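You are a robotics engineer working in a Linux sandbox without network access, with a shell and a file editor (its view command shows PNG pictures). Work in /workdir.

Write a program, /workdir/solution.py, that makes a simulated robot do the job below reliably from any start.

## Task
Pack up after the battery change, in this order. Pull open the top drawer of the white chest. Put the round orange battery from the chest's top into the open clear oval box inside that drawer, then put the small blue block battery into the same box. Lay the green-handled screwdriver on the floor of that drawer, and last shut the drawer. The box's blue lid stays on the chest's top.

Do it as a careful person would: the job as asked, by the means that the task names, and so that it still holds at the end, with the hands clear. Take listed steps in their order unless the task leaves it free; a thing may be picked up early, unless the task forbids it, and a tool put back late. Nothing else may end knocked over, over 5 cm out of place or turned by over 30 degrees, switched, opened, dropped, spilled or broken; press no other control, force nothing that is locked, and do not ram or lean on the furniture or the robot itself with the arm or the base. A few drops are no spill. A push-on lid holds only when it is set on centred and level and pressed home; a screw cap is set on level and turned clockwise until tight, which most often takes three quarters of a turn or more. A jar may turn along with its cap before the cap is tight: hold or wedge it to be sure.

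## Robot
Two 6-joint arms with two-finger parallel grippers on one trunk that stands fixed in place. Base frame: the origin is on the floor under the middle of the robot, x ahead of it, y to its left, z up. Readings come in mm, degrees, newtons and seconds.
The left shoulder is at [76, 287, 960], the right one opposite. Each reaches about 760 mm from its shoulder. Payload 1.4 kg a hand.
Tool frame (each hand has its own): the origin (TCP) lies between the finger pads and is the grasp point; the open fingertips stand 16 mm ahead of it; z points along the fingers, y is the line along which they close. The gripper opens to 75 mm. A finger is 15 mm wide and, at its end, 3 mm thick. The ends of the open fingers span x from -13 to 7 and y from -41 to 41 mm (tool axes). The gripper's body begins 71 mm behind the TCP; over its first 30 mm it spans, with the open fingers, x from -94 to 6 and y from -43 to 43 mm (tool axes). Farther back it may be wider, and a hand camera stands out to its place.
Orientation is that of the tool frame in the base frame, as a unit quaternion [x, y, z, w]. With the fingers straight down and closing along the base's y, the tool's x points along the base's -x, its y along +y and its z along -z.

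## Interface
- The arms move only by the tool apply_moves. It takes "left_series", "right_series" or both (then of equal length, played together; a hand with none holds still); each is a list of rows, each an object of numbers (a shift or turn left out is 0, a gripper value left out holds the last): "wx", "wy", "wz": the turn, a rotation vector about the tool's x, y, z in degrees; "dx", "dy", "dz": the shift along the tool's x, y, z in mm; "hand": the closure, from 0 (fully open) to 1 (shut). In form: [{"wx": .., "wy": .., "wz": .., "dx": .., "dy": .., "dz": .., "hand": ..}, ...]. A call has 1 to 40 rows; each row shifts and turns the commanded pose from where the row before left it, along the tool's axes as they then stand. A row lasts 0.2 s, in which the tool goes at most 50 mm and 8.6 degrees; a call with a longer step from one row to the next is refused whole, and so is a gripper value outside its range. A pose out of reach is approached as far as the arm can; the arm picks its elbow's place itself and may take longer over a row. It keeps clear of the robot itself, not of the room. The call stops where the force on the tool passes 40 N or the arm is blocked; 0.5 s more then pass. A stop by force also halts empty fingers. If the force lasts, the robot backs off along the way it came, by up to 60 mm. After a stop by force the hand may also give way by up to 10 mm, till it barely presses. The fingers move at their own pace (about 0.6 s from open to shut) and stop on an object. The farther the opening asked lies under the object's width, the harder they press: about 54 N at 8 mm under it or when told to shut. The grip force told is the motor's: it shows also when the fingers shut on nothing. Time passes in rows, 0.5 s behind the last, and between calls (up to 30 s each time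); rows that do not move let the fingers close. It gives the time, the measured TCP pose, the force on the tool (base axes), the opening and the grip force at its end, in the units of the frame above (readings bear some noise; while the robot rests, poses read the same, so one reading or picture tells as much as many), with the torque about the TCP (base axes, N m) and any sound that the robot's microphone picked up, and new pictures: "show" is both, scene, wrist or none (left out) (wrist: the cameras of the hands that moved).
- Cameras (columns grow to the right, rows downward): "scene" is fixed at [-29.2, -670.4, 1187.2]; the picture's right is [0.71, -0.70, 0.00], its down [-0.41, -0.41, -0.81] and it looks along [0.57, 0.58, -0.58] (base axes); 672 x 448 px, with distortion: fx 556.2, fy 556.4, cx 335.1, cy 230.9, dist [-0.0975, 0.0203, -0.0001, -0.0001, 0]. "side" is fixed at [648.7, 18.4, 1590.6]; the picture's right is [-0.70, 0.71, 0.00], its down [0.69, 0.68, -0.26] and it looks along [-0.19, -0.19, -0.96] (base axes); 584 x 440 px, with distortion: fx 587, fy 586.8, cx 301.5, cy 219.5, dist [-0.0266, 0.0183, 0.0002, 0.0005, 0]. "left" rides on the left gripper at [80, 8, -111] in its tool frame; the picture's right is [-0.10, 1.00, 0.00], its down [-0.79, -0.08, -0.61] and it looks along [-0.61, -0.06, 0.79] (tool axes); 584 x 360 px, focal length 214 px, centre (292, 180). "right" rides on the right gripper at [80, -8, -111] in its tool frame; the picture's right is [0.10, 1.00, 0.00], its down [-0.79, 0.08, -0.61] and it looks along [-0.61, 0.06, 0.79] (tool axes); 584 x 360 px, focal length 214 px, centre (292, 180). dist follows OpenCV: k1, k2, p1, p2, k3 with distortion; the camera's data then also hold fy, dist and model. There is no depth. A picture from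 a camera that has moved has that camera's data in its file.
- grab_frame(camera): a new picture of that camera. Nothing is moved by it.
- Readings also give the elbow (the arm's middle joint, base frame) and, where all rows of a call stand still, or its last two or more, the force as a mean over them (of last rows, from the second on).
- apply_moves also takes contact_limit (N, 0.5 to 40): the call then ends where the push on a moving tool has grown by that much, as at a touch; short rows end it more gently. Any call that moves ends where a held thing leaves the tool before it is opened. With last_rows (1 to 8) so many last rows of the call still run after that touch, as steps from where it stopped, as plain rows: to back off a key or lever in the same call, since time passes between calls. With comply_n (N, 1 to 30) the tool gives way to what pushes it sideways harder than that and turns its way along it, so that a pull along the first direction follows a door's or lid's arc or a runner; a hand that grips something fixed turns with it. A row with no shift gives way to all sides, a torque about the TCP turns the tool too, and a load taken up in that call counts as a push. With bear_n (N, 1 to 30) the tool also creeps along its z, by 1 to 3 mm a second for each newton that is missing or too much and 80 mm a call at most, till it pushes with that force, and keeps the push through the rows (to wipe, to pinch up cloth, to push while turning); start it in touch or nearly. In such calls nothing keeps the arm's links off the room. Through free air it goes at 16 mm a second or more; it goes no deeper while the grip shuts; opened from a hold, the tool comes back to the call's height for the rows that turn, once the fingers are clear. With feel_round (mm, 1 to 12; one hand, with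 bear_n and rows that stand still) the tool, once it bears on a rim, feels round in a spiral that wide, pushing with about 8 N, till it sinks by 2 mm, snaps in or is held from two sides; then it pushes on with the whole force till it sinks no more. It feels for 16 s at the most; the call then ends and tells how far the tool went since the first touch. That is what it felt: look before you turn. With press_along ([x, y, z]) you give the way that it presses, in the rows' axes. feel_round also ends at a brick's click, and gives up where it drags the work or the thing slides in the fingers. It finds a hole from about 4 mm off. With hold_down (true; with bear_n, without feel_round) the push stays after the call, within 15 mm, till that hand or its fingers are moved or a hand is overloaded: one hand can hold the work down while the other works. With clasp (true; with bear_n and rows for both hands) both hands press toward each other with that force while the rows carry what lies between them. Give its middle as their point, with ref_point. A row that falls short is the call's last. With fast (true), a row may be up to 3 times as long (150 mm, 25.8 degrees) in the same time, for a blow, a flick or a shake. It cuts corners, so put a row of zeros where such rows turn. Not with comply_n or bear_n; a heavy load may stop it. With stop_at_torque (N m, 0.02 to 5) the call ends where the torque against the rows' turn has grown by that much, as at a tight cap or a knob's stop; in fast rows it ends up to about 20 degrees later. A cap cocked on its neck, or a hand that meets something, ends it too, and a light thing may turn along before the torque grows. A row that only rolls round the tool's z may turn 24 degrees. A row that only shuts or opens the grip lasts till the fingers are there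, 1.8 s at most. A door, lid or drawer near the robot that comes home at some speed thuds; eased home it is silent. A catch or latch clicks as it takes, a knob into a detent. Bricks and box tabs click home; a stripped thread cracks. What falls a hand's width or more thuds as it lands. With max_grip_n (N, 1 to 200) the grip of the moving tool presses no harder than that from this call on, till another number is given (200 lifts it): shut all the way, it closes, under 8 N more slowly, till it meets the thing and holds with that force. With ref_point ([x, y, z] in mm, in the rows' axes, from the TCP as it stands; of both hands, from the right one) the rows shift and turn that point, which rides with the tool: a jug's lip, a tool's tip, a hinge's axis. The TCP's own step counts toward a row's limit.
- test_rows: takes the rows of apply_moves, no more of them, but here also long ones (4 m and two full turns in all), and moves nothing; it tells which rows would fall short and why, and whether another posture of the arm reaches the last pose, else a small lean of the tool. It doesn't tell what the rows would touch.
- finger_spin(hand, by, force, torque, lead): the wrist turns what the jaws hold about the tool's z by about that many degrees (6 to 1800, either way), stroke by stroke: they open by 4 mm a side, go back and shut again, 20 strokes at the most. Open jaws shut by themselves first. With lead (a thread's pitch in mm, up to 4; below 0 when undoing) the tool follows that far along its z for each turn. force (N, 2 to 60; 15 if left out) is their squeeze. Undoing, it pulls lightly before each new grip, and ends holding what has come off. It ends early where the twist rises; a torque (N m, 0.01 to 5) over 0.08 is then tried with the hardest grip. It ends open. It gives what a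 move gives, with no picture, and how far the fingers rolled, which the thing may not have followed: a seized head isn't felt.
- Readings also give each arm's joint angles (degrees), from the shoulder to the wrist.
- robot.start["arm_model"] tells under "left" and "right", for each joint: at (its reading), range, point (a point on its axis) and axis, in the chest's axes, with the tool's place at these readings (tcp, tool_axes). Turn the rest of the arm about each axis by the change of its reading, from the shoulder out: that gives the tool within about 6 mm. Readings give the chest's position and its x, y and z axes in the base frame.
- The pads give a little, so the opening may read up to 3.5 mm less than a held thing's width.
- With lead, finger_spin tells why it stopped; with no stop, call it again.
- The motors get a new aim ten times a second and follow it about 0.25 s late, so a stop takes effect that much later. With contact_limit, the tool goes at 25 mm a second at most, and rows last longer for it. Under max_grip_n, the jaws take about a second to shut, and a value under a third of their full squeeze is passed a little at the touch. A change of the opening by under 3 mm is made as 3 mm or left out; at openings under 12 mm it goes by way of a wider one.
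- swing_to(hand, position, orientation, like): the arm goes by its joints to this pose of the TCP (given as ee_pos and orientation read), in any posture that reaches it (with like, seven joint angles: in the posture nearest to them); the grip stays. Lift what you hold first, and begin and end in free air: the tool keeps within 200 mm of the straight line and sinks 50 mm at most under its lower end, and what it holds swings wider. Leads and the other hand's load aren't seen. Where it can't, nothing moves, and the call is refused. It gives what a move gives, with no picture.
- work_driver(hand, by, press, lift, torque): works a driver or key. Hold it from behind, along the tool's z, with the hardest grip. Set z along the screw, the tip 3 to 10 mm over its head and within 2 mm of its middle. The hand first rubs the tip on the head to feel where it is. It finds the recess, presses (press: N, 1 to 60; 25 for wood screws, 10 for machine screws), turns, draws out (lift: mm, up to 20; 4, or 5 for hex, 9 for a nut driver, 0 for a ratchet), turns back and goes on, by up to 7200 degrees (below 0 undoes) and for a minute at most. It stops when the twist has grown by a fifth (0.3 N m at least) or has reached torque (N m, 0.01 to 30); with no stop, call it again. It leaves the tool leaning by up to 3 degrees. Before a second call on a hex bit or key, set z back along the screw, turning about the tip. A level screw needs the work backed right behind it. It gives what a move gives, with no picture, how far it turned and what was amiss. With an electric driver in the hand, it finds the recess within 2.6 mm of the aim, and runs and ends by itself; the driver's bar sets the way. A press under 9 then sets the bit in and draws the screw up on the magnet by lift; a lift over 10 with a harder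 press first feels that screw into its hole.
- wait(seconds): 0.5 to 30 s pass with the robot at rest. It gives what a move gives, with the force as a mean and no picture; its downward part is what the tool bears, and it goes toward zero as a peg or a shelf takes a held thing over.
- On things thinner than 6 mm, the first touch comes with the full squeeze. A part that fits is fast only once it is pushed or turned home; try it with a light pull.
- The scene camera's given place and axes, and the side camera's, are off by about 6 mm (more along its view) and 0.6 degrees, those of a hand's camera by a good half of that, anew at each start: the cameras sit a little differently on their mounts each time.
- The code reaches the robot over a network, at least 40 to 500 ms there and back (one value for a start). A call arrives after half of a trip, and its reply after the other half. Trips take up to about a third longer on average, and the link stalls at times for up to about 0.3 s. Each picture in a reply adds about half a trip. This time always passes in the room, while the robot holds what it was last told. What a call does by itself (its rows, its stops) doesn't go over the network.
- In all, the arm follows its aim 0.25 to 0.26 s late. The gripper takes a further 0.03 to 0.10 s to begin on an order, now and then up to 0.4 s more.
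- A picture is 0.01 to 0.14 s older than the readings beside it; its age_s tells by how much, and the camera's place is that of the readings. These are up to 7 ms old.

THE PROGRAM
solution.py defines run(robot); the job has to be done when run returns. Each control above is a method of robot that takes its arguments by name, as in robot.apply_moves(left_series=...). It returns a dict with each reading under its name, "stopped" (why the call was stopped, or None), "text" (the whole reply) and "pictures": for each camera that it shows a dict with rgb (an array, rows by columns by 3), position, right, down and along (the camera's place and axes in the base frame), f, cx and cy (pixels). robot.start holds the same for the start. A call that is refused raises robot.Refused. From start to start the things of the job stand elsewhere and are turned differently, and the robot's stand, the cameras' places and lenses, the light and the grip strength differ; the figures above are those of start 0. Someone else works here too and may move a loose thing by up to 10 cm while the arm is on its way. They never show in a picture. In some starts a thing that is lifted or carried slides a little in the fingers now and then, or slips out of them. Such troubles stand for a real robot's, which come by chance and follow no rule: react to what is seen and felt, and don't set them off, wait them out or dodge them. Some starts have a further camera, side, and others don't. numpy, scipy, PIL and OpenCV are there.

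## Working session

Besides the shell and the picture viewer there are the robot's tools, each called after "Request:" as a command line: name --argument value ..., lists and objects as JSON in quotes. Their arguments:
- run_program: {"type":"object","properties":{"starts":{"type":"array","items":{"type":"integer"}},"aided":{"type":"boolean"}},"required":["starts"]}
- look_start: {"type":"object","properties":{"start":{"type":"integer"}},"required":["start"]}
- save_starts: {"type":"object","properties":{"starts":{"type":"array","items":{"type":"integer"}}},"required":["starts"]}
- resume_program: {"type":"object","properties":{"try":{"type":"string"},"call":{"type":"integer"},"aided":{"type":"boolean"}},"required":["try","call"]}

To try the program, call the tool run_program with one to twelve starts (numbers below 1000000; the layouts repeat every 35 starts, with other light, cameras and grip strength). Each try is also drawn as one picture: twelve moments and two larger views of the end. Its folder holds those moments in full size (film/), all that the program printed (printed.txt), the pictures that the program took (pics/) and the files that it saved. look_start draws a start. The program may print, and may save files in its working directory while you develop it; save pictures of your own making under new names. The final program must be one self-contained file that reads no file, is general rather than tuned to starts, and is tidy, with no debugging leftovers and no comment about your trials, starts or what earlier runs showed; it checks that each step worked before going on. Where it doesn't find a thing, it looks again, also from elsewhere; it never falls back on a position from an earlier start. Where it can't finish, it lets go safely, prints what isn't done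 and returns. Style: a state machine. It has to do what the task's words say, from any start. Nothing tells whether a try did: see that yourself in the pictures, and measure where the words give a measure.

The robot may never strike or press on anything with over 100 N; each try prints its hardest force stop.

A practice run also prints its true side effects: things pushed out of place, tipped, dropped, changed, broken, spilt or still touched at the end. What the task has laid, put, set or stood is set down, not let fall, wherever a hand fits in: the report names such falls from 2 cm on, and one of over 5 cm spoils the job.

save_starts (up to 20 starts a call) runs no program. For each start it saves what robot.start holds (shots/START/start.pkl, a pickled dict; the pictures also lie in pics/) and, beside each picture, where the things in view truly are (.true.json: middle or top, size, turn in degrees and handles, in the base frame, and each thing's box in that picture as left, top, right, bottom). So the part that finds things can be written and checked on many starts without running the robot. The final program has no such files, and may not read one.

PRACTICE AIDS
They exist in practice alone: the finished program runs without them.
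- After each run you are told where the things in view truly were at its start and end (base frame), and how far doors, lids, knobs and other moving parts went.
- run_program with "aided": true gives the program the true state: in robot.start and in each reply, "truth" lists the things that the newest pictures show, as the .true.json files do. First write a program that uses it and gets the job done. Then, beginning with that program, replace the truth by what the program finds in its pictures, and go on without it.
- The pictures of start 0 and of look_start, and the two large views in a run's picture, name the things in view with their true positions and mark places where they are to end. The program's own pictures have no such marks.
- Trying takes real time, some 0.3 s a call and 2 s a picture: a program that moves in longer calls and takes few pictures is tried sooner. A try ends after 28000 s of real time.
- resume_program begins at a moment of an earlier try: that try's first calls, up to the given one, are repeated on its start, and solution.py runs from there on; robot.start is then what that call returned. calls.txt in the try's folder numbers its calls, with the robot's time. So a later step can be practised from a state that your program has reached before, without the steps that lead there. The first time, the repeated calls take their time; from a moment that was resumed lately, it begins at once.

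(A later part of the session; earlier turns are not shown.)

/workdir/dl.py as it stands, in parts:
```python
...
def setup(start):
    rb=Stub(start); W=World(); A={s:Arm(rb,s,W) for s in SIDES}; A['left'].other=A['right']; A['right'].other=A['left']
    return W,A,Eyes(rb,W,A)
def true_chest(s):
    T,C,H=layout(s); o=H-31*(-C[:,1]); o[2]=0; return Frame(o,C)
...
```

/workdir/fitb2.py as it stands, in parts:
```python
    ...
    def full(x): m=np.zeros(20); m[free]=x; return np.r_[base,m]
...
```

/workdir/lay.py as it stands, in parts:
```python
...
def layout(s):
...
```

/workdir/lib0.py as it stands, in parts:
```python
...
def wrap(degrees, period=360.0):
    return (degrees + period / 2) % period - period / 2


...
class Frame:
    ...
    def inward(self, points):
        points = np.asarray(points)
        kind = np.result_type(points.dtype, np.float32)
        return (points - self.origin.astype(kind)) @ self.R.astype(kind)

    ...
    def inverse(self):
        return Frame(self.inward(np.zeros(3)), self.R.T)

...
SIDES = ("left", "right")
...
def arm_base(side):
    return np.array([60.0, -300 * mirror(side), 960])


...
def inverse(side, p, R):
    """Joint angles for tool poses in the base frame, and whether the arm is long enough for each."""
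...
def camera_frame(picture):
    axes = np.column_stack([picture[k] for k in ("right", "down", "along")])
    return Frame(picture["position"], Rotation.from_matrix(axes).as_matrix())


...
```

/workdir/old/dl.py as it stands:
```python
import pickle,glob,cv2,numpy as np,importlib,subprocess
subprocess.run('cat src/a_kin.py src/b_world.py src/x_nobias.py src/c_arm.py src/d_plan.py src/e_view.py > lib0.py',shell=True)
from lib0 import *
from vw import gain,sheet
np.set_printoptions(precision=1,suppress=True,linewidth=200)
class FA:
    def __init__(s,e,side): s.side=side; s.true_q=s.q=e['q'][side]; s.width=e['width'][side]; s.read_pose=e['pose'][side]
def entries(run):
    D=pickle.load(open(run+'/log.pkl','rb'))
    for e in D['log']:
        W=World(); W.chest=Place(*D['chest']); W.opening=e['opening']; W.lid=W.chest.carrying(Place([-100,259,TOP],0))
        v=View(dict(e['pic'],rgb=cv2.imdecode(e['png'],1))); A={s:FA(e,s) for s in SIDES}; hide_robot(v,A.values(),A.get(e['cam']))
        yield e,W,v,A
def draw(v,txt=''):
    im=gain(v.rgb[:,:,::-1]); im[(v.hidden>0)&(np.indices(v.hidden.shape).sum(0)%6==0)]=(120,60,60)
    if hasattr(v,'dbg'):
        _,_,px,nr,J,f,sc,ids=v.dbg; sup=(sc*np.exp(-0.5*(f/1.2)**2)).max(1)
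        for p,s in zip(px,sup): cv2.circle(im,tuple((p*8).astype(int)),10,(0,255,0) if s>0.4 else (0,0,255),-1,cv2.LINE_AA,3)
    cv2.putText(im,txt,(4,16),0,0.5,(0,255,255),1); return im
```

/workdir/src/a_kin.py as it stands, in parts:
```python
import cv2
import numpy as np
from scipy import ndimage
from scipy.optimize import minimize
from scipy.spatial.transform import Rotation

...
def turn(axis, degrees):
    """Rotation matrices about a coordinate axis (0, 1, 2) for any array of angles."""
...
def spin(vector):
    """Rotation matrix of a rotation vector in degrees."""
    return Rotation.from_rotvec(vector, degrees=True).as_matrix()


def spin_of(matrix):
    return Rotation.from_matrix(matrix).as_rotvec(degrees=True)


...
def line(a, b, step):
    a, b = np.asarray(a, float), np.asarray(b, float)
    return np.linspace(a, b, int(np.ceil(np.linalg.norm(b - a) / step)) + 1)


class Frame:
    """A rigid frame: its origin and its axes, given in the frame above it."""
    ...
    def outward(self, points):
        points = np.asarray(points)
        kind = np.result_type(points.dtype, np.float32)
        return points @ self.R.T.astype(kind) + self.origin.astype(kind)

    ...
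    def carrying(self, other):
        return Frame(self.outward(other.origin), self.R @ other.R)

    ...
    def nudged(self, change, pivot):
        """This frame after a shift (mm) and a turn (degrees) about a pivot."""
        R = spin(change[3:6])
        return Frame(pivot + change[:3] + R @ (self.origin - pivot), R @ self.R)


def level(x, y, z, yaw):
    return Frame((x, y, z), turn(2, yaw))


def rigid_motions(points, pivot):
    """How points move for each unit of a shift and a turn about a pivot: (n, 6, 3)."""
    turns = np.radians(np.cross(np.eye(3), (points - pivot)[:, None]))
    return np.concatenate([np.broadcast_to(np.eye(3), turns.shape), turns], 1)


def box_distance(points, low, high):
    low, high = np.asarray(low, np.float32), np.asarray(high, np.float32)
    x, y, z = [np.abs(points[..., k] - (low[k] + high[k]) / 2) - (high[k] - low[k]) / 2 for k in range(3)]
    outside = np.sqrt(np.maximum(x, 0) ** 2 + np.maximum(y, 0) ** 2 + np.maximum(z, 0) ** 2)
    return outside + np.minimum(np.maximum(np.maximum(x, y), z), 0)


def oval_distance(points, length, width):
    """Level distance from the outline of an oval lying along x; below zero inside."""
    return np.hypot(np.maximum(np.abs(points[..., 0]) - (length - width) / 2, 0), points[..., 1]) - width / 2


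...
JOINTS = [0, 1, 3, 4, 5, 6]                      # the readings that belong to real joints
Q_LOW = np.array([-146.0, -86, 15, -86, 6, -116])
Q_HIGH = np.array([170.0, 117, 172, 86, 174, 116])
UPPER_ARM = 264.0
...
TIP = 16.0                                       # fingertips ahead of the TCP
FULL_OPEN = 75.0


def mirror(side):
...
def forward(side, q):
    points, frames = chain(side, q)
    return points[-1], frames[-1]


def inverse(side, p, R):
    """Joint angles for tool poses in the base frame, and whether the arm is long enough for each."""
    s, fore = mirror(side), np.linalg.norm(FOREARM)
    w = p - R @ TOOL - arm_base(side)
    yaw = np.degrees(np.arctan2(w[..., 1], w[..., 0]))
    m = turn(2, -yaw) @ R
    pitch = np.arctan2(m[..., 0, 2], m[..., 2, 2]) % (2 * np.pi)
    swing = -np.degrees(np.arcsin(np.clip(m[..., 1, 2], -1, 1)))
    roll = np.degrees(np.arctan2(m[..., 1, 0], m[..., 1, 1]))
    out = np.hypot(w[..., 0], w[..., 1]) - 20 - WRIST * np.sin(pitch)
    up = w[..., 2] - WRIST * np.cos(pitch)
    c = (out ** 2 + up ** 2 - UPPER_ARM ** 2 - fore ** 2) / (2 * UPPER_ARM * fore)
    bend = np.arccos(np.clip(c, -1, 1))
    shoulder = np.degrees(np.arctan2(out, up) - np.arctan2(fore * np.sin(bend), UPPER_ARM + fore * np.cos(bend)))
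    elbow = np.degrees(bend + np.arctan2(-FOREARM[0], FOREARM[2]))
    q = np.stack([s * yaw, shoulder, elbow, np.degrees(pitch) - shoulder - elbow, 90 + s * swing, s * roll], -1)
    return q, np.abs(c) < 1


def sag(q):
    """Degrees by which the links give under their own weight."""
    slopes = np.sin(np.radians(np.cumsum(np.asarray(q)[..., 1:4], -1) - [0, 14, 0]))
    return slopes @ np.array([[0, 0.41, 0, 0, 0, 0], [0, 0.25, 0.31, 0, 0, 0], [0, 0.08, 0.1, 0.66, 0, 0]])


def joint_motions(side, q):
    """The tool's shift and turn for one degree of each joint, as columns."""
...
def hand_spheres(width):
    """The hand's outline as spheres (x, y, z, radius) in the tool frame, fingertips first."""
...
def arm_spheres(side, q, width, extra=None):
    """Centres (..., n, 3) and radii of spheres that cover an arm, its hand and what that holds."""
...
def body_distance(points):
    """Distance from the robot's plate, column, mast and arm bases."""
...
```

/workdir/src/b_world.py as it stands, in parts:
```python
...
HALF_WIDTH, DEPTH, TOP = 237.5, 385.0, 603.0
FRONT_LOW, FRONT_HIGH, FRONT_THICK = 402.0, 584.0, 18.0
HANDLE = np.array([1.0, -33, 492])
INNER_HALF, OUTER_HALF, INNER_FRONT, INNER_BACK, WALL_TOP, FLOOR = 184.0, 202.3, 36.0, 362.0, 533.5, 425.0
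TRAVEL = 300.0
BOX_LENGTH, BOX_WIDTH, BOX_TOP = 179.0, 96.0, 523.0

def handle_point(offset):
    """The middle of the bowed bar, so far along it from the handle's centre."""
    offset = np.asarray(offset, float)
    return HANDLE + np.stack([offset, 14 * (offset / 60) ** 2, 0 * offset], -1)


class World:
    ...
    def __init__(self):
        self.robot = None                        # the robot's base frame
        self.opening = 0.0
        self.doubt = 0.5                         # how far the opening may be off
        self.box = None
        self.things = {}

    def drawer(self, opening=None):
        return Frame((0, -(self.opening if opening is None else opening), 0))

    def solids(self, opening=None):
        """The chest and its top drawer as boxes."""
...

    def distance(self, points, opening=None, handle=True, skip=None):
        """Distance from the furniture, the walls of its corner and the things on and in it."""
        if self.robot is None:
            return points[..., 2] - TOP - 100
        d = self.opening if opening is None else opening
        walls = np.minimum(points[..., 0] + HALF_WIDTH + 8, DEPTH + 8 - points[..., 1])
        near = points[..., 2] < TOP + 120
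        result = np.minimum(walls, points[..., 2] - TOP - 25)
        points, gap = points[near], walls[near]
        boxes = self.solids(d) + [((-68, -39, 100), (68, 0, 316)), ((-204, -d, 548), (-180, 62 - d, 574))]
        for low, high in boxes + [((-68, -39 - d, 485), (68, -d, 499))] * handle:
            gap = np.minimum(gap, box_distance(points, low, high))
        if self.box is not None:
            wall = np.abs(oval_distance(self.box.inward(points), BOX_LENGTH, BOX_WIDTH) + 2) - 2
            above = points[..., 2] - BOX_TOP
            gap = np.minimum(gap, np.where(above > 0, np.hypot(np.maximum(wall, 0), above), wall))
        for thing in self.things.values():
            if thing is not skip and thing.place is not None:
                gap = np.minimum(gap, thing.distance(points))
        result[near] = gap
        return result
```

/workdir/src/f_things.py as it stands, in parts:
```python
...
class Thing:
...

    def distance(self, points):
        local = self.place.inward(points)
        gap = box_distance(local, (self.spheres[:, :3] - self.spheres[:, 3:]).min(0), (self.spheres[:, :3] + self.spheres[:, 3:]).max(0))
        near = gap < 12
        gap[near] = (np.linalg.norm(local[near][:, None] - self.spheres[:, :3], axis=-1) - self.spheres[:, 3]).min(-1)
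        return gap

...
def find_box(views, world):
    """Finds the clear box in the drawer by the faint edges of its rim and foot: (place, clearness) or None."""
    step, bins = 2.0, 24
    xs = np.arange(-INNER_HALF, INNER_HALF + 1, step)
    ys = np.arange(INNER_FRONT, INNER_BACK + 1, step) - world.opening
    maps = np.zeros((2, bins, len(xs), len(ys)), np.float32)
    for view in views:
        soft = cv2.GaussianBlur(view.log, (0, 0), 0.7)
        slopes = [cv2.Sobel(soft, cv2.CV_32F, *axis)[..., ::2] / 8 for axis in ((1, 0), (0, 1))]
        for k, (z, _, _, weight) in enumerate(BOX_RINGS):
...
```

```bash
cd /workdir && cat dl.py && cat old/src1/d_plan.py && cat src/x_collect.py && cat t12.py cache.py; ls runs runs/010_start5 | head -50
```

```text
import pickle,glob,cv2,numpy as np,subprocess,os,sys,time
subprocess.run('cat src/[a-w]_*.py > lib_%d.py'%os.getpid(),shell=True)
exec(compile(open('lib_%d.py'%os.getpid()).read(),'lib0.py','exec')); os.replace('lib_%d.py'%os.getpid(),'lib0.py')
from vw import gain,sheet
from mont import load
from lay import layout
np.set_printoptions(precision=1,suppress=True,linewidth=200)
class Stub:
    def __init__(s,start): s.start=start
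def setup(start):
    rb=Stub(start); W=World(); A={s:Arm(rb,s,W) for s in SIDES}; A['left'].other=A['right']; A['right'].other=A['left']
    return W,A,Eyes(rb,W,A)
def true_chest(s):
    T,C,H=layout(s); o=H-31*(-C[:,1]); o[2]=0; return Frame(o,C)
def show(v,txt='',W=None):
    im=gain(np.clip(np.exp(v.log[...,:1]+np.dstack([v.log[...,2],0*v.log[...,0],v.log[...,1]])-0.3*v.log[...,1:2]-0.2*v.log[...,2:])-0.08,0,9)*100)
    im[(v.hidden>0)&(np.indices(v.hidden.shape).sum(0)%6==0)]=(120,60,60)
    if W is not None:
        P=chest_outline(W,v)[0]
        if len(P): dots(im,v.project(P),(0,255,0))
    cv2.putText(im,txt,(4,16),0,0.5,(0,255,255),1); return im
def dots(im,px,col,r=8):
    for p in px:
        if np.abs(p).max()<2000: cv2.circle(im,tuple((p*8).astype(int)),r,col,-1,cv2.LINE_AA,3)
def replay(run):
    """old-format logs through the new Eyes; yields entry, W, A, E, view"""
    D=pickle.load(open(run+'/log.pkl','rb')); s=int(run.split('start')[1]); st=load(s); W,A,E=setup(st)
    E.find_chest({c:E.view(c,st['pictures'][c]) for c in E.fixed}); true=Frame(D['chest'][0],turn(2,D['chest'][1]))
    for e in D['log']:
        for k,a in A.items(): a.motors=e['q'][k]; a.width=e['width'][k]
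        if abs(W.opening-e['opening'])>5: W.opening=e['opening']; W.doubt=3
        e['T']={k:dict(t,c=true.inward(t['centre']),a=t.get('yaw',0)-true.yaw) for k,t in e['truth'].items() if 'centre' in t}
        yield e,W,A,E,E.look(e['cam'],dict(e['pic'],rgb=cv2.imdecode(e['png'],1)))
def cached(x):
    v=View(dict(x['pic'],rgb=cv2.imdecode(x['png'],1)),Frame(*x['frame']),x['white']); v.hidden=np.unpackbits(x['hidden'])[:v.hidden.size].reshape(v.hidden.shape); v.sure=x['sure']
    W=World(); W.opening=x['opening']; W.robot=Frame(); return v,W


# ---------------------------------------------------------------- choosing poses

HANDLE_JAWS = 28.0


def handle_point(offset):
    """The middle of the bowed bar, so far along it from the handle's centre."""
    offset = np.asarray(offset, float)
    return HANDLE + np.stack([offset, 11 * (offset / 60) ** 2, 0 * offset], -1)


def widest_opening(world):
    """How far the drawer may come out before it nears its stop or the robot's column."""
    outline = np.vstack([line([-HALF_WIDTH, 0, 500], [HALF_WIDTH, 0, 500], 8), line([-68, -37, 492], [68, -37, 492], 8)])
    for d in np.arange(0, TRAVEL - 7, 4.0):
        if body_distance(world.drawer(d + 4).outward(outline)).min() < 16:
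            break
    return d


def plan_stroke(arm, goal):
    """The hold on the handle that takes the drawer best toward the goal: (cost, offset, R, end) or None."""
    world = arm.world
    tilt, lean, flip, twist, offset = combos(range(15, 66, 5), range(-60, 61, 10), (0, 180), (-12, 0, 12), (-25, 0, 25))
    R = world.chest.R @ turn(0, 180 + tilt) @ turn(1, lean) @ turn(2, flip + twist)
    comfort = np.abs(tilt - 40) + 0.4 * np.abs(lean) + 1.2 * np.abs(twist) + 0.5 * np.abs(offset)
    least = np.full(len(R), 12.0)

    def fits(keep, d, back):
        q, ok = arm.solve(world.drawer(d).outward(handle_point(offset[keep])) - back * R[keep, :, 2], R[keep])
        keep, q = keep[ok], q[ok]
        if not len(keep):
            return keep
        room, own = arm.clearance(q, HANDLE_JAWS, tips=False, opening=d, handle=False)
        least[keep] = np.minimum.reduce([least[keep], 2 * slack(q), own - 4, room - 4])
        return keep[(room > 7) & (own > 6) & (slack(q) > 0.5)]

    keep = fits(fits(np.arange(len(R)), world.opening, 0), world.opening, 40)
    keep = keep[np.argsort(comfort[keep])[::max(1, len(keep) // 500)]]
    best = None
    for d in line([world.opening], [goal], 20)[1:, 0]:
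        keep = fits(keep, d, 0)
        ends = fits(keep, d, 30)
        if len(ends):
            cost = comfort[ends] + 3 * (12 - least[ends]) + (60 + abs(goal - d) if d != goal else 0)
            if best is None or cost.min() < best[0]:
                k = ends[np.argmin(cost)]
                best = cost.min(), offset[k], R[k], d
    return best

import pickle, time
def truth(r): return {t['name']:t for t in r['truth']}
class Ob:
    def __init__(s,t): s.place=Place(t['centre'],0); s.r=max(t['size'])/2
    def distance(s,p):
        e=s.place.inward(p); return np.maximum(np.hypot(e[...,0],e[...,1])-s.r,e[...,2]-10)
def run(robot):
    np.set_printoptions(precision=1,suppress=True)
    T=truth(robot.start); n=unit(T['top drawer']['axis']); W=World(); log=[]
    W.chest=Place(np.array([*T['top drawer']['handles'][0][:2],0])-31*n, np.degrees(np.arctan2(n[1],n[0]))+90)
    A={s:Arm(robot,s,W) for s in SIDES}; A['left'].other=A['right']; A['right'].other=A['left']
    W.things={k:Ob(t) for k,t in T.items() if 'battery' in k or 'cross' in k}
    def shot(cam,tag):
        r=robot.grab_frame(camera=cam); p=r['pictures'][cam]; T.update(truth(r))
        if 'top drawer' in truth(r): W.opening=T['top drawer']['now']
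        log.append(dict(cam=cam,tag=tag,pic={k:v for k,v in p.items() if k!='rgb'},file=r['taken'],png=cv2.imencode('.png',p['rgb'])[1],truth=dict(T),opening=W.opening,q={s:A[s].q for s in A},aim={s:A[s].aim for s in A},pose={s:A[s].read_pose for s in A},width={s:A[s].width for s in A}))
    def park(a):
        q=np.tile(FOLDED,(25,1)); q[:,0]=np.linspace(-90,30,25); room,own=a.clearance(q,75)
        a.travel(q[np.argmax(np.minimum(room,90)+np.minimum(own,30)-0.3*np.abs(q[:,0]+40))])
    def views(a,target,dist,n,tag):
        rng=a.rng; N=4000
        R=turn(2,rng.uniform(0,360,N))@turn(1,180-rng.uniform(0,50,N))@turn(2,rng.uniform(0,360,N))
        look=R@unit([-0.75,0,0.66])*0+R@unit([-0.5,0,0.87])
        p=target-look*rng.uniform(*dist,N)[:,None]-R@np.array([80,0,-111.])
        q,ok=a.solve(p,R); ok&=(slack(q)>8)&(look[:,2]<-0.6); q=q[ok]
        if not len(q): return
        room,own=a.clearance(q); q=q[(room>30)&(own>25)][:n]
        for x in q:
            try: a.travel(x); shot(a.side,tag)
            except Trouble as e: print(e, a.reply['text'][-400:])
    try:
        for s in SIDES: park(A[s]); shot(s,'park')
        for c in ('scene','side'):
            if c in robot.start['pictures']: shot(c,'closed')
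        for a in A.values():
            a.grip(28); views(a,W.chest.outward([30,110,603]),(200,350),3,'top'); park(a)
        far=widest_opening(W)
        for stage in range(3):
            o=[(plan_stroke(A[s],far),s) for s in SIDES]; o=[x for x in o if x[0]]
            if not o: break
            (c,off,R,end),s=min(o,key=lambda x:x[0][0]); a=A[s]; b=a.other; 0
            if stage: park(b)
            Hd=W.drawer().outward(handle_point(off))
            a.travel(a.solve(Hd-40*R[:,2],R)[0]); shot(s,'handle')
            a.slide(Hd,R,10); shot(s,'athandle'); a.grip(0)
            ok=a.slide(W.drawer(end).outward(handle_point(off)),R,15); shot(s,'pulled')
            if 'oval box' not in T: shot('scene','pulled')
            a.grip(28); a.slide(a.pose()[0]-30*R[:,2],R); shot(s,'released')
            if end==far: break
            park(a)
        W.box=None
        views(a,W.drawer().outward([0,150,470]),(260,420),4,'drawer'); park(a)
        views(b,W.drawer().outward([0,150,470]),(260,420),3,'drawer'); park(b)
        for c in ('scene','side'):
            if c in robot.start['pictures']: shot(c,'open')
    finally:
        pickle.dump(dict(log=log,chest=(W.chest.origin,W.chest.yaw)),open('log.pkl','wb'))
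from dl import *
V=pickle.load(open('views.pkl','rb'))
N=dict(cell='zinc-carbon battery',block='block battery',driver='cross-head screwdriver',lid='blue box lid')
rows={k:[] for k in N}; t0=time.time(); n=0; bad=[]
for run in list(V)[int(sys.argv[1])::2]:
    for x in V[run]:
        if not x['sure']: continue
        v,W=cached(x); n+=1
        for k,th in known_things().items():
            if N[k] not in x['T']: continue
            t=x['T'][N[k]]; d=heading(t['a']+90*(k=='block')); c=t['c']+d*dict(cell=-4.5,block=1.9,driver=-45.5,lid=0)[k]+[1.5,-2,0]
            vis=v.shows(c+np.linspace(-1,1,9)[:,None]*d*th.size[0]/2,W).mean() if v.frame.origin[2]>TOP+25 else 0
            if th.update(v,W):
                e=level(0,0,0,t['a']+90*(k=='block')).inward(th.place.origin-c); a=wrap(th.place.yaw-t['a']-90*(k=='block'),360 if k=='driver' else 180)
                rows[k].append((vis,1,*e,a,th.doubt,x['cam'] in SIDES))
                if np.linalg.norm(e)>2.5*th.doubt+2 or abs(a)>12: print(run[5:],x['k'],x['cam'],k,'vis',round(vis,1),e,round(a),'doubt',round(th.doubt,1),round(getattr(th,'vote',0),2))
            else:
                rows[k].append((vis,0,0,0,0,0,0,0))
                if vis>0.85: print(run[5:],x['k'],x['cam'],k,'MISSED',round(float(v.depth(c))))
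for k,r in rows.items():
    r=np.array(r); f=r[(r[:,1]>0)&(r[:,6]<3.5)]; print(k,len(r),len(f),'median',np.median(f[:,2:6],0),'mad',np.median(np.abs(f[:,2:6]-np.median(f[:,2:6],0)),0))
print((time.time()-t0)/n)
from dl import *
out={}
for run in sorted(os.path.dirname(f) for f in glob.glob('runs/*/log.pkl') if '009'<=f.split('/')[1][:3]<='010'):
    out[run]=[]
    for k,(e,W,A,E,v) in enumerate(replay(run)):
        out[run].append(dict(k=k,cam=e['cam'],tag=e['tag'],T=e['T'],opening=W.opening,true_opening=e['opening'],sure=v.sure,frame=(v.frame.origin,v.frame.R),hidden=np.packbits(v.hidden),white=E.white[e['cam']],pic=e['pic'],png=e['png']))
    print(run,''.join('+' if x['sure'] else '-' for x in out[run]),round(W.opening-e['opening'],1))
pickle.dump(out,open('views.pkl','wb'))
runs:
003_start9
004_start9
005_start1
006_start3
007_start9
008_start2
009_start17
009_start21
009_start32
010_start0
010_start1
010_start10
010_start11
010_start2
010_start3
010_start4
010_start5
010_start6
010_start7
010_start8
010_start9

runs/010_start5:
calls.txt
film
film.png
log.pkl
pics
printed.txt
solution.py
```

View /workdir/start0/pics/000_scene.png

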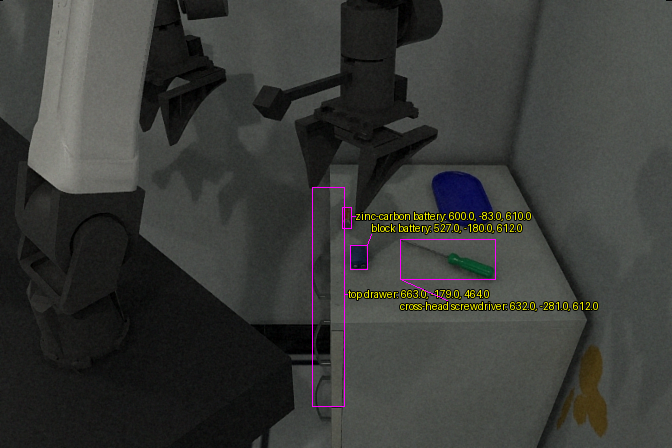

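```bash
cd /workdir && cat lay.py mont.py vw.py && export OMP_NUM_THREADS=1 OPENBLAS_NUM_THREADS=1 && cat > t15.py <<'E'
from dl import *
for s in range(35):
    T,C,H=layout(s); F=true_chest(s); rb=F.inverse()
    out=f'{s:2d} rob {rb.origin[:2]} {rb.yaw:5.0f} '
    for k,n in (('cell','zinc-carbon battery'),('blk','block battery'),('drv','cross-head screwdriver')):
        if n in T:
            t=T[n]; c=F.inward(np.array(t['centre'],float)); d=[np.hypot(*(np.array(t['centre'])-arm_base(x))[:2]) for x in SIDES]
            out+=f"| {k} {c[0]:4.0f},{c[1]:3.0f} {wrap(t.get('yaw',0)-F.yaw):4.0f} d{d[0]:3.0f},{d[1]:3.0f} "
    print(out)
E
python t15.py; cat shots/0/pics/000_scene.true.json 2>/dev/null | head -60 || ls shots/0
```

```text
import json,glob,numpy as np
def layout(s):
    T={}
    for f in glob.glob(f'/workdir/shots/{s%35}/pics/*.true.json'):
        for t in json.load(open(f))['things']: T[t['name']]=t
    n=np.array(T['top drawer']['axis']); n/=np.linalg.norm(n)
    C=np.column_stack([np.cross(-n,[0,0,1]),-n,[0,0,1]])
    # origin: under the handle's grasp point
    H=np.array(T['top drawer']['handles'][0]); return T,C,H
import pickle,sys,numpy as np,cv2
def load(s): return pickle.load(open(f'shots/{s}/start.pkl','rb'))
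def gain(im):
    im=im.astype(np.float32); g=200/np.percentile(im,97); return np.clip(im*g,0,255).astype(np.uint8)
if __name__=='__main__':
    cam=sys.argv[1]; ss=[int(x) for x in sys.argv[2].split(',')]; nc=int(sys.argv[3])
    ims=[]
    for s in ss:
        im=load(s)['pictures'][cam]['rgb'][:,:,::-1].copy()
        im=cv2.resize(im,(480,int(480*im.shape[0]/im.shape[1])),interpolation=cv2.INTER_AREA)
        cv2.putText(im,str(s),(5,20),0,0.7,(0,255,255),2); ims.append(im)
    h=max(i.shape[0] for i in ims); ims=[np.pad(i,((0,h-i.shape[0]),(0,0),(0,0))) for i in ims]
    while len(ims)%nc: ims.append(np.zeros_like(ims[0]))
    cv2.imwrite('v/m.png',np.vstack([np.hstack(ims[i:i+nc]) for i in range(0,len(ims),nc)]))
import sys,cv2,numpy as np,glob
def gain(im,pc=97):
    im=im.astype(np.float32); g=210/np.percentile(im,pc); return np.clip(im*g,0,255).astype(np.uint8)
def sheet(ims,nc,W=None,out='v/m.png'):
    if W: ims=[cv2.resize(i,(W,int(W*i.shape[0]/i.shape[1])),interpolation=cv2.INTER_AREA if W<i.shape[1] else cv2.INTER_CUBIC) for i in ims]
    h=max(i.shape[0] for i in ims); w=max(i.shape[1] for i in ims); ims=[np.pad(i,((0,h-i.shape[0]),(0,w-i.shape[1]),(0,0))) for i in ims]
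    while len(ims)%nc: ims.append(np.zeros_like(ims[0]))
    cv2.imwrite(out,np.vstack([np.hstack(ims[i:i+nc]) for i in range(0,len(ims),nc)]))
if __name__=='__main__':
    nc=int(sys.argv[1]); W=int(sys.argv[2]); ims=[]
    for f in sys.argv[3:]:
        im=gain(cv2.imread(f)); cv2.putText(im,f.split('/')[-1][:-4],(5,18),0,0.55,(0,255,255),1); ims.append(im)
    sheet(ims,nc,W)
 0 rob [ 339.4 -451. ]   135 | cell  -26, 32   -4 d662,582 | blk   94, 49   90 d670,482 | drv   91,195 -124 d815,572 
 1 rob [ 339.4 -401.5]   135 | cell  -69,157  149 d744,653 | blk   93, 48   90 d619,459 | drv  117,131 -145 d703,481 
 2 rob [ 439.1 -400.8]   135 | cell -107, 61   88 d696,746 | blk   93, 50   90 d627,551 | drv  189,173  100 d744,528 
 3 rob [ 388.9 -451. ]   135 | cell  -26,118  -63 d756,664 | blk   93, 49   90 d671,527 | drv  175,256   69 d878,593 
 4 rob [ 390. -401.]  -180 | cell   22,173  101 d927,412 | blk   94, 49   90 d786,280 | drv  143,166   -3 d887,326 
 5 rob [ 389.6 -351.3]   135 | cell    1, 38 -167 d575,575 | blk   94, 49   90 d571,488 | drv  173,197 -144 d719,486 
 6 rob [ 388.9 -451. ]   135 | cell  -74, 85   90 d736,692 | blk   93, 49   90 d671,527 | drv  187,185   51 d807,532 
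 7 rob [ 388.9 -451. ]   135 | cell  -91, 35  -41 d693,690 | blk   93, 49   90 d671,527 | drv  205,140   91 d764,488 
 8 rob [ 439.1 -400.8]   135 | cell  -67, 31 -160 d652,699 | blk   93, 50   90 d627,551 | drv   71,143  -17 d722,611 
 9 rob [ 490. -151.]  -180 | cell   45,104 -116 d675,388 | blk   94, 49   90 d602,351 | drv  181,229 -112 d724,262 
10 rob [ 489. -151.]  -180 | cell   -9,143  168 d738,438 | blk   93, 49   90 d602,351 | drv  128,267  112 d779,323 
11 rob [ 289.2 -351.3]   135 | cell -101,151  129 d685,612 | blk   93, 48   90 d572,393 | drv  138,185  129 d713,427 
12 rob [ 389.6 -400.8]   135 | cell -124, 43   10 d666,709 | blk   94, 49   90 d621,505 | drv   97,229 -108 d800,595 
13 rob [ 339.4 -401.5]   135 | cell -135, 91 -138 d698,687 | blk   93, 48   90 d619,459 | drv  141,200 -169 d773,506 
14 rob [ 389.6 -400.8]   135 | cell  -86, 28  -41 d638,668 | blk   94, 49   90 d621,505 | drv   98,178  -39 d749,563 
15 rob [ 339.4 -401.5]   135 | cell   41, 55  111 d628,510 | blk   93, 48   90 d619,459 | drv   98,204  -22 d775,541 
16 rob [ 390. -451.]  -180 | cell -115, 68  -33 d932,496 | blk   94, 49   90 d834,309 | drv  162,261  120 d1026,445 
17 rob [ 339.4 -301.1]   135 | cell  -28,162   46 d643,576 | blk   94, 49   90 d520,426 | drv   93,207  168 d677,487 
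18 rob [ 339.4 -451. ]   135 | cell -110, 71   66 d719,675 | blk   94, 49   90 d670,482 | drv  102,136  160 d757,526 
19 rob [ 388.9 -451. ]   135 | cell    4,145   82 d777,652 | blk   93, 49   90 d671,527 | drv   98,246   79 d868,639 
20 rob [ 388.9 -451. ]   135 | cell  -63, 84  102 d732,682 | blk   93, 49   90 d671,527 | drv  119,122 -155 d743,543 
21 rob [ 440. -201.]  -180 | cell -143, 78   47 d780,523 | blk   94, 49   90 d620,290 | drv   52,179 -180 d755,338 
22 rob [ 339.4 -401.5]   135 | cell -126,120  -48 d723,689 | blk   93, 48   90 d619,459 | drv   93,185  117 d757,532 
23 rob [ 639.9 -101. ]   135 | cell  -88, 39  -36 d566,905 | blk   94, 49   90 d432,723 | drv  175,121   17 d445,636 
24 rob [ 289.9 -451. ]   135 | cell  -37,148 -109 d772,605 | blk   94, 49   90 d672,440 | drv  113,200  105 d824,526 
25 rob [ 439.1 -400.8]   135 | cell   95,154  -66 d730,595 | blk   93, 50   90 d627,551 | drv  211,128   84 d699,483 
26 rob [ 339.4 -401.5]   135 | cell -144, 52   26 d664,682 | blk   93, 48   90 d619,459 | drv   58,185    0 d757,560 
27 rob [ 390. -401.]  -180 | cell   65,105  -53 d848,336 | blk   94, 49   90 d786,280 | drv  171,121   90 d837,273 
28 rob [ 490. -151.]  -180 | cell  -62, 48    1 d701,502 | blk   94, 49   90 d602,351 | drv   96,220  -47 d750,341 
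29 rob [ 339.4 -451. ]   135 | cell -127,105  165 d756,704 | blk   94, 49   90 d670,482 | drv  102,212 -166 d833,577 
30 rob [ 440. -301.]  -180 | cell  -76, 37 -121 d784,458 | blk   94, 49   90 d710,290 | drv  144,253  -32 d886,347 
31 rob [ 339.4 -451. ]   135 | cell -119, 78 -146 d728,685 | blk   94, 49   90 d670,482 | drv  163,248  137 d872,563 
32 rob [ 490. -251.]  -180 | cell   48,140   17 d790,393 | blk   94, 49   90 d688,336 | drv  121,250  -76 d859,369 
33 rob [ 440. -451.]  -180 | cell   31, 33  -17 d858,395 | blk   94, 49   90 d850,349 | drv  157,142  154 d920,368 
34 rob [ 390. -501.]  -180 | cell  -55,108 -109 d987,494 | blk   94, 49   90 d882,344 | drv  199,212  -75 d1021,433 
{"time_s": 0.0, "things": [{"name": "top drawer", "centre": [663.0, -179.0, 464.0], "handles": [[537.0, -57.0, 492.0]], "moves": "slides", "axis": [-0.71, 0.71, 0.0], "now": 0.0, "shut_open": [0.0, 300.0], "box": [312, 187, 344, 406]}, {"name": "zinc-carbon battery", "centre": [600.0, -83.0, 610.0], "size": [50.0, 14.0, 14.0], "yaw": -139.0, "tilt": 0, "foot_top_z": [603.0, 617.0], "box": [342, 207, 351, 228]}, {"name": "block battery", "centre": [527.0, -180.0, 612.0], "size": [26.0, 18.0, 48.0], "yaw": -45.0, "tilt": 90, "foot_top_z": [603.0, 620.0], "box": [350, 245, 367, 269]}, {"name": "cross-head screwdriver", "centre": [632.0, -281.0, 612.0], "size": [170.0, 18.0, 18.0], "yaw": 101.0, "tilt": 0, "foot_top_z": [603.0, 621.0], "box": [400, 239, 495, 279]}]}
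```

```bash
cd /workdir && export OMP_NUM_THREADS=1 OPENBLAS_NUM_THREADS=1 && cp -r src old/src2 && python - <<'E'
import re
def sub(path, a, b, n=1):
    s=open(path).read(); assert s.count(a)>=1, (path,a); open(path,'w').write(s.replace(a,b) if n==0 else s.replace(a,b,n))
sub('src/a_kin.py','import cv2\n','from collections import Counter\nfrom types import SimpleNamespace\n\nimport cv2\n')
sub('src/a_kin.py','and whether the arm is long enough for each."""','and the millimetres of reach that each leaves."""')
sub('src/a_kin.py','return q, np.abs(c) < 1','return q, UPPER_ARM + fore - np.hypot(out, up)')
s=open('src/b_world.py').read()
i=s.index('    def distance(self, points')
s=s[:i]+'''    def move_drawer(self, opening):
        """Takes the drawer to a new opening, with what lies in it."""
        shift = Frame((0, self.opening - opening, 0))
        self.opening, self.doubt = opening, 4.0
        self.box = self.box and shift.carrying(self.box)
        self.clutter = shift.outward(self.clutter)
        for thing in self.things.values():
            if thing.place is not None and thing.place.origin[2] < FRONT_HIGH:
                thing.place = shift.carrying(thing.place)

    def fixed_distance(self, points, opening=None, handle=True):
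        """Distance from the furniture and the walls of its corner."""
        if self.robot is None:
            return points[..., 2] - TOP - 100
        d = self.opening if opening is None else opening
        walls = np.minimum(points[..., 0] + HALF_WIDTH + 8, DEPTH + 8 - points[..., 1])
        near = points[..., 2] < TOP + 70
        result = np.minimum(walls, points[..., 2] - TOP)
        points, gap = points[near], walls[near]
        lower_handles, lock = ((-68, -39, 100), (68, 0, 316)), ((-204, -d, 548), (-180, 62 - d, 574))
        for low, high in self.solids(d) + [lower_handles, lock] + [((-68, -39 - d, 485), (68, -d, 499))] * handle:
            gap = np.minimum(gap, box_distance(points, low, high))
        result[near] = gap
        return result

    def loose_distance(self, points, skip=()):
        """Distance from the box and the other things on and in the chest."""
        near = points[..., 2] < TOP + 70
        result = points[..., 2] - TOP - 25
        points, gap = points[near], np.full(near.sum(), 99, np.float32)
        if self.box is not None and self.box not in skip:
            wall = np.abs(oval_distance(self.box.inward(points), BOX_LENGTH, BOX_WIDTH) + 1.5) - 1.5
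            above = points[..., 2] - BOX_TOP
            gap = np.minimum(gap, np.where(above > 0, np.hypot(np.maximum(wall, 0), above), wall))
        for thing in self.things.values():
            if thing not in skip and thing.place is not None:
                gap = np.minimum(gap, thing.distance(points))
        result[near] = gap
        return result

    def in_box(self, thing):
        spot = self.box.inward(thing.place.origin)
        return oval_distance(spot, BOX_LENGTH, BOX_WIDTH) < -3 and thing.place.origin[2] < BOX_TOP

    def caught(self, points):
        """Which points lie over the chest's top or the open drawer, where what falls is not lost."""
        x, y = np.abs(points[..., 0]), points[..., 1]
        return np.where(y > 0, x < HALF_WIDTH - 8, (x < INNER_HALF - 8) & (y > INNER_FRONT - self.opening))
'''
s=s.replace("        self.things = {}\n","        self.things = {}\n        self.clutter = np.zeros((0, 3))          # spots of the drawer's floor where something else lies\n")
s=s.replace("    def drawer(self, opening=None):\n        return Frame((0, -(self.opening if opening is None else opening), 0))\n\n","")
s=s.replace('''def handle_point(offset):
    """The middle of the bowed bar, so far along it from the handle's centre."""
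    offset = np.asarray(offset, float)
    return HANDLE + np.stack([offset, 14 * (offset / 60) ** 2, 0 * offset], -1)''','''def handle_point(offset, opening=0.0):
    """The middle of the bowed bar, so far along it from the handle's centre."""
    offset = np.asarray(offset, float)
    return HANDLE + np.stack([offset, 14 * (offset / 60) ** 2 - opening, 0 * offset], -1)''')
s=s.replace("BOX_LENGTH, BOX_WIDTH, BOX_TOP = 179.0, 96.0, 523.0","BOX_LENGTH, BOX_WIDTH, BOX_TOP, BOX_FLOOR = 181.0, 96.0, 523.0, 427.0")
open('src/b_world.py','w').write(s)
E
cat > src/d_arm.py <<'E'


# ---------------------------------------------------------------- moving an arm

class Trouble(Exception):
    """A step did not work out; the state machine decides what follows."""


JOINT_LAG = np.array([0.2, 0.8, 0.4, 0.35, 0.35, 0.35])      # degrees that friction holds a joint back
JOINT_COST = np.array([1.0, 1.0, 0.7, 0.5, 0.4, 0.25])
FOLDED = np.array([-40.0, -25, 110, 75, 90, 0])
FIRST_DOUBT = np.r_[0.2, 0.2, 0.25, 2.5, 2, 2.7, 12, 12, 7, [0.7] * 3, [2.7] * 3, [0.3] * 3]   # joints, base, camera
POSTURE_DOUBT = np.r_[0.03, 0.05, 0.05, 0.15, 0.1, 0.1, [0.7] * 3, [0] * 9]


def joint_line(a, b, step=2.0):
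    return np.linspace(a, b, int(np.ceil(np.max(np.abs(b - a) * JOINT_COST) / step)) + 1)


class Arm:
    """One arm: its readings, the angles last commanded, and how it truly stands against its readings.

    Angles are true ones, with the joints' offsets and sag in them, unless they are called the motors'.
    """

    def __init__(self, robot, side, world):
        self.robot, self.side, self.world = robot, side, world
        self.other = None
        self.held, self.hold = None, None        # the thing in the hand and its place in the tool frame
        self.rng = np.random.default_rng(0)
        self.read(robot.start)
        self.aim = self.motors.copy()
        self.lag = np.array([-JOINT_LAG, JOINT_LAG])
        self.rest = FOLDED
        self.offsets = np.zeros(6)
        self.base = Frame()
        self.mount = self.reading.inverse().carrying(camera_frame(robot.start["pictures"][side]))
        self.covariance = np.diag(FIRST_DOUBT ** 2)
        self.last_seen = self.motors

    def read(self, reply):
        self.reply = reply
        self.reading = Frame(reply[self.side + "_ee_pos"], Rotation.from_quat(reply[self.side + "_orientation"]).as_matrix())
        self.motors = np.array(reply[self.side + "_joint angles"], float)[JOINTS]
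        self.width = float(reply[self.side + "_grip_width"])

    @property
    def q(self):
        return self.motors + self.offsets + sag(self.motors)

    @property
    def load(self):
        return self.held and self.held.spheres_at(self.hold)

    def to_motors(self, q):
        return q - self.offsets - sag(q)

    def tool(self, q=None):
        return self.base.carrying(Frame(*forward(self.side, self.q if q is None else q)))

    def solve(self, p, R):
        """Joint angles for tool poses, and about how many mm each leaves to the end of the arm's reach."""
        q, reserve = inverse(self.side, self.base.inward(p), self.base.R.T @ R)
        motors = self.to_motors(q)
        return q, np.minimum(reserve, 3 * np.delete(np.minimum(motors - Q_LOW, Q_HIGH - motors), 2, -1).min(-1))

    def camera_motions(self):
        """The camera's shift and turn about the TCP for each unit of the 18 calibration values, as columns."""
        tool = self.tool()
        joints = np.kron(np.eye(2), self.base.R) @ joint_motions(self.side, self.q)
        base, mount = np.eye(6), np.kron(np.eye(2), tool.R)
        base[:3] = rigid_motions(tool.origin[None], self.base.outward(arm_base(self.side)))[0].T
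        mount[:3, 3:] = tool.R @ rigid_motions(np.zeros((1, 3)), self.mount.origin)[0, 3:].T
        return np.hstack([joints, base, mount])

    def doubt(self):
        """How far the TCP may be from where it is believed to be."""
        H = self.camera_motions()[:3, :12]
        return float(np.sqrt(np.trace(H @ self.covariance[:12, :12] @ H.T)))

    def calibrate(self, change):
        self.offsets = self.offsets + change[:6]
        self.base = self.base.nudged(change[6:12], self.base.outward(arm_base(self.side)))
        self.mount = self.mount.nudged(change[12:], self.mount.origin)

    def clearance(self, q, width, load, other, ground=None, skip=(), **drawer):
        """Free distance from the room and from the robot itself; fingers and load may come down to the ground."""
        centres, radii = arm_spheres(self.side, q, width, load)
        points = self.base.outward(centres)
        room = self.world.loose_distance(points, skip)
        if ground is not None:
            low = radii < 2
            low[len(hand_spheres(width)):-LINKS] = True
            points[:, low, 2] = np.maximum(points[:, low, 2], ground + 30)
        room = np.minimum(room, self.world.fixed_distance(points, **drawer)) - radii
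        coarse = np.flatnonzero((radii > 5) | (np.arange(len(radii)) % 7 == 0))
        centres, radii = centres[:, coarse], radii[coarse]
        own = body_distance(centres) - radii
        own[:, -LINKS:2 - LINKS] = 1e3
        others, sizes = arm_spheres(self.other.side, other, self.other.width)
        keep = (sizes > 10) | (np.arange(len(sizes)) % 12 == 0)
        gaps = cdist(centres.reshape(-1, 3), others[keep]) - sizes[keep] - 20
        own = np.minimum(own, gaps.min(1).reshape(own.shape) - radii)
        folded = np.linalg.norm(centres[:, :-LINKS, None] - centres[:, None, -LINKS:4 - LINKS], axis=-1) - 42
        return room.min(1), np.minimum(own.min(1), (folded.min(2) - radii[:-LINKS]).min(1))

    def route(self, goal, margin, over_chest):
        """Joint angles that lead to the goal through free air, or None."""
        start, load = self.q, self.load
        ends = np.array([start, goal])
        room, own = self.clearance(ends, self.width, load, self.other.q)

        def free(path):
            away = np.abs((path[:, None] - ends) * JOINT_COST).max(-1)
            r, o = self.clearance(path, self.width, load, self.other.q)
            fine = (r >= np.minimum(margin, (room - 2 + away).min(-1))) & (o >= np.minimum(12, (own - 2 + away).min(-1)))
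            if over_chest:
                tcp = self.base.outward(forward(self.side, path)[0])
                fine &= (self.world.caught(tcp) | (away.min(1) < 3)) & (tcp[:, 2] < TOP + 110)
            return fine.all()

        def join(nodes):
            return np.vstack([joint_line(a, b, 1.0) for a, b in zip(nodes, nodes[1:])])

        def nearest(tree, q):
            return int(np.argmin(np.linalg.norm((np.array([node for node, _ in tree]) - q) * JOINT_COST, axis=1)))

        def branch(tree, n):
            return [] if n is None else [tree[n][0]] + branch(tree, tree[n][1])

        if free(join(ends)):
            return join(ends)
        trees = [[(start, None)], [(goal, None)]]
        for k in range(2000):
            grow, meet = trees[k % 2], trees[1 - k % 2]
            sample = start + self.rng.random() * (goal - start) + self.rng.normal(size=6) * (8 + k / 20) / np.sqrt(JOINT_COST)
            sample = np.clip(sample, Q_LOW + [8, 8, 14, 8, 8, 8], Q_HIGH - 8)
            i = nearest(grow, sample)
            way = sample - grow[i][0]
            sample = grow[i][0] + way * min(1, self.rng.uniform(3, 25) / np.linalg.norm(way * JOINT_COST))
            if not free(joint_line(grow[i][0], sample)):
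                continue
            grow.append((sample, i))
            j = nearest(meet, sample)
            if free(joint_line(sample, meet[j][0])):
                halves = branch(grow, len(grow) - 1), branch(meet, j)
                path = join(halves[k % 2][::-1] + halves[1 - k % 2])
                for _ in range(40):
                    a, b = np.sort(self.rng.integers(len(path), size=2))
                    cut = joint_line(path[a], path[b], 1.0)
                    if len(cut) < b - a and free(cut):
                        path = np.vstack([path[:a], cut, path[b + 1:]])
                return path
        return None

    def command(self, rows, **options):
        """Plays rows. False if they were cut short; the command then starts anew from where the arm is."""
        self.read(self.robot.apply_moves(**{self.side + "_series": rows}, **options))
        if self.reply["stopped"] or "out of reach" in self.reply["text"]:
            self.aim = inverse(self.side, self.reading.origin, self.reading.R)[0]
            return False
        return True

    def send(self, aims, step, **options):
        """Leads the command along the motors' angles, at most so many mm a row. True if the arm went all the way."""
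        aims = np.clip(aims, Q_LOW - 0.8, Q_HIGH + 0.8)
        dense = np.vstack([joint_line(a, b, 0.15)[1:] for a, b in zip([self.aim, *aims], aims)] + [aims[-1]])
        ps, Rs = forward(self.side, dense)
        angles = np.degrees(np.arccos(np.clip(((Rs[1:] * Rs[:-1]).sum((1, 2)) - 1) / 2, -1, 1)))
        run = np.r_[0, np.cumsum(np.maximum(np.linalg.norm(np.diff(ps, axis=0), axis=1), 5.5 * angles))]
        p, R = forward(self.side, self.aim)
        rows, ends, k = [], [], -1
        while k < len(dense) - 1:
            here = run[max(k, 0)]
            k = max(k + 1, np.searchsorted(run, here + min(step, 12 + here, 7 + 0.45 * (run[-1] - here)), "right") - 1)
            values = [*(R.T @ (ps[k] - p)), *spin_of(R.T @ Rs[k])]
            rows.append(dict(zip(("dx", "dy", "dz", "wx", "wy", "wz"), map(float, values))))
            ends.append(dense[k])
            p, R = ps[k], Rs[k]
        for first in range(0, len(rows), 40):
            self.aim = ends[first:first + 40][-1]
            if not self.command(rows[first:first + 40], **options):
                return False
        return True

    def follow(self, path, step, learn=False, **options):
        """Moves along joint angles; the command leads each joint by as much as friction holds it back."""
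        goals = self.to_motors(np.array(path, float))
        lead, aims = np.clip(self.aim - self.motors, *self.lag), []
        for before, goal in zip([self.motors, *goals], goals):
            lead = np.clip(lead + 8 * (goal - before), *self.lag)
            aims.append(goal + lead)
        arrived = self.send(aims, step, **options)
        if arrived and learn:
            shown = np.clip(self.aim - self.motors, -2.5 * JOINT_LAG, 2.5 * JOINT_LAG)
            self.lag += 0.4 * (shown - self.lag) * (lead == self.lag) * (shown * lead > 0)
        return arrived

    def travel(self, goal, step=38.0, margin=22.0):
        """Goes to joint angles by a way that keeps clear of everything, and with a load over the chest."""
        for _ in range(3):
            path = self.route(goal, margin, True) if self.held else None
            for room in (margin, margin / 2):
                path = self.route(goal, room, False) if path is None else path
            if path is None:
                raise Trouble(f"the {self.side} arm finds no free way")
            if self.follow(path, step, learn=True):
                return
            self.check_load()
            reached = np.argmin(np.abs((path - self.q) * JOINT_COST).max(-1))
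            self.follow(path[max(reached - 4, 0):reached + 1][::-1], 15)
        raise Trouble(f"the {self.side} arm is held up on its way")

    def slide(self, p, R, step=15.0, **options):
        """Moves the tool in a straight line. True if nothing stopped it."""
        tool = self.tool()
        w = spin_of(tool.R.T @ R)
        t = np.linspace(0, 1, int(max(np.linalg.norm(p - tool.origin) / 3, np.linalg.norm(w))) + 2)[1:, None]
        q, reserve = self.solve(tool.origin + t * (p - tool.origin), tool.R @ spin(t * w))
        if reserve.min() < -12:
            raise Trouble(f"the {self.side} arm can't reach that far")
        q[:, 2] = np.maximum(q[:, 2], Q_LOW[2] + 4)
        arrived = self.follow(q, step, **options)
        self.check_load()
        return arrived

    def trim(self, p, R, tolerance=1.2, tries=3):
        """Takes out what friction has left between the tool and its pose; gives the distance that remains."""
        goal = self.to_motors(self.solve(p, R)[0])
        for _ in range(tries):
            if np.linalg.norm(self.tool().origin - p) < tolerance or goal[2] < Q_LOW[2] + 2:
                break
            miss, lead = goal - self.motors, self.aim - self.motors
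            aim = np.where(miss * lead > 0, self.aim + miss, goal + 0.9 * np.where(miss > 0, *self.lag[::-1]))
            aim = np.where(np.abs(miss) * JOINT_COST > 0.04, np.clip(aim, *(goal + self.lag + [[-0.6], [0.6]])), self.aim)
            if not self.send([aim], 8):
                break
        return float(np.linalg.norm(self.tool().origin - p))

    def relax(self):
        """Brings the command back to where the arm is, so that it no longer pulls or pushes."""
        self.send([self.motors], 15)

    def grip(self, width):
        self.command([{"hand": float(np.clip(1 - width / FULL_OPEN, 0, 1))}])

    def check_load(self):
        """Notices when the fingers have shut on nothing, which means that the held thing is gone."""
        if self.held and self.reply["stopped"]:
            self.read(self.robot.wait(seconds=1.0))
        if self.held and self.width < 6:
            lost, self.held = self.held, None
            raise Trouble(f"the {lost.name} slipped out of the {self.side} hand")

    def park(self):
        """Folds the arm and turns it out of the way."""
        q = np.tile(FOLDED, (25, 1))
        q[:, 0] = np.linspace(-90, 30, 25)
        room, own = self.clearance(q, self.width, self.load, self.other.q)
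        self.rest = q[np.argmax(np.minimum(room, 90) + np.minimum(own, 30) - 0.3 * np.abs(q[:, 0] - FOLDED[0]))]
        if np.abs(self.rest - self.q).max() > 12:
            self.travel(self.rest, margin=35.0)
E
python - <<'E'
def sub(path, a, b):
    s=open(path).read(); assert s.count(a)==1, (path,a,s.count(a)); open(path,'w').write(s.replace(a,b))
sub('/workdir/src/a_kin.py','from scipy.spatial.transform','from scipy.spatial.distance import cdist\nfrom scipy.spatial.transform')
sub('/workdir/src/a_kin.py','FULL_OPEN = 75.0\n','FULL_OPEN = 75.0\nLINKS = 11                                       # spheres that cover an arm without its hand\n')
sub('/workdir/src/f_things.py','    def distance(self, points):','''    def spheres_at(self, place):
        return np.hstack([place.outward(self.spheres[:, :3]), self.spheres[:, 3:]])

    def distance(self, points):''')
sub('/workdir/src/f_things.py','(place, clearness) or None."""','(place, score, score of its rival)."""')
E
cat > t16.py <<'E'
from dl import *
V=pickle.load(open('views.pkl','rb'))
for run in V:
    s=int(run.split('start')[1]); x=V[run][-1]; T=x['T']
    b=[k for k in T if 'oval' in k]
    if not b: continue
    t=T[b[0]]; F=true_chest(s); c=t['c']+[0,x['true_opening']-290,0]
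    print(s,'open',round(x['true_opening']),'box@290',c[:2],round(wrap(t['a'],180)),[ (round(np.linalg.norm((F.inward(arm_base(k))-c)[:2])), round(wrap(np.degrees(np.arctan2(*(c-F.inward(arm_base(k)))[1::-1]))-t['a'],180))) for k in SIDES], t['size'])
W,A,E=setup(load(0)); W.robot=true_chest(0).inverse(); a=A['right']; a.base=W.robot; W.opening=290; W.box=level(0,-100,425,0)
q,r=a.solve(np.random.uniform([50,-200,450],[200,100,650],(300,3)),turn(1,180)@turn(2,160)); t=time.time(); a.clearance(q,30,None,FOLDED); print(time.time()-t,len(hand_spheres(30)))
E
python t16.py
```

```text
17 open 276 box@290 [ -0.7 -26.1] -71 [(453, -8), (510, 69)] [179.0, 96.0, 98.0]
21 open 292 box@290 [-65. -82.] -59 [(611, 16), (480, 81)] [179.0, 96.0, 98.0]
32 open 281 box@290 [   7.  -140.8] -28 [(589, -16), (464, 52)] [179.0, 96.0, 98.0]
1 open 286 box@290 [-117.4 -136.8] 82 [(479, 33), (627, -83)] [179.0, 96.0, 98.0]
10 open 287 box@290 [  9.  -98.2] -9 [(549, -31), (487, 39)] [179.0, 96.0, 98.0]
11 open 262 box@290 [-43.8  -7.2] 38 [(520, 61), (511, -48)] [179.0, 96.0, 98.0]
2 open 280 box@290 [   9.2 -179.8] -7 [(428, -59), (601, 10)] [179.0, 96.0, 98.0]
3 open 290 box@290 [-67.9 -71.1] -36 [(586, -34), (639, 25)] [179.0, 96.0, 98.0]
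4 open 269 box@290 [  1.  -11.6] -53 [(764, -11), (341, 38)] [179.0, 96.0, 98.0]
5 open 284 box@290 [ -15.6 -131.6] 29 [(418, 82), (576, -26)] [179.0, 96.0, 98.0]
6 open 285 box@290 [-96.2 -21.8] -74 [(642, 5), (678, 59)] [179.0, 96.0, 98.0]
8 open 278 box@290 [ -5.7 -48.7] -36 [(555, -34), (622, 27)] [179.0, 96.0, 98.0]
0.033956050872802734 227
```

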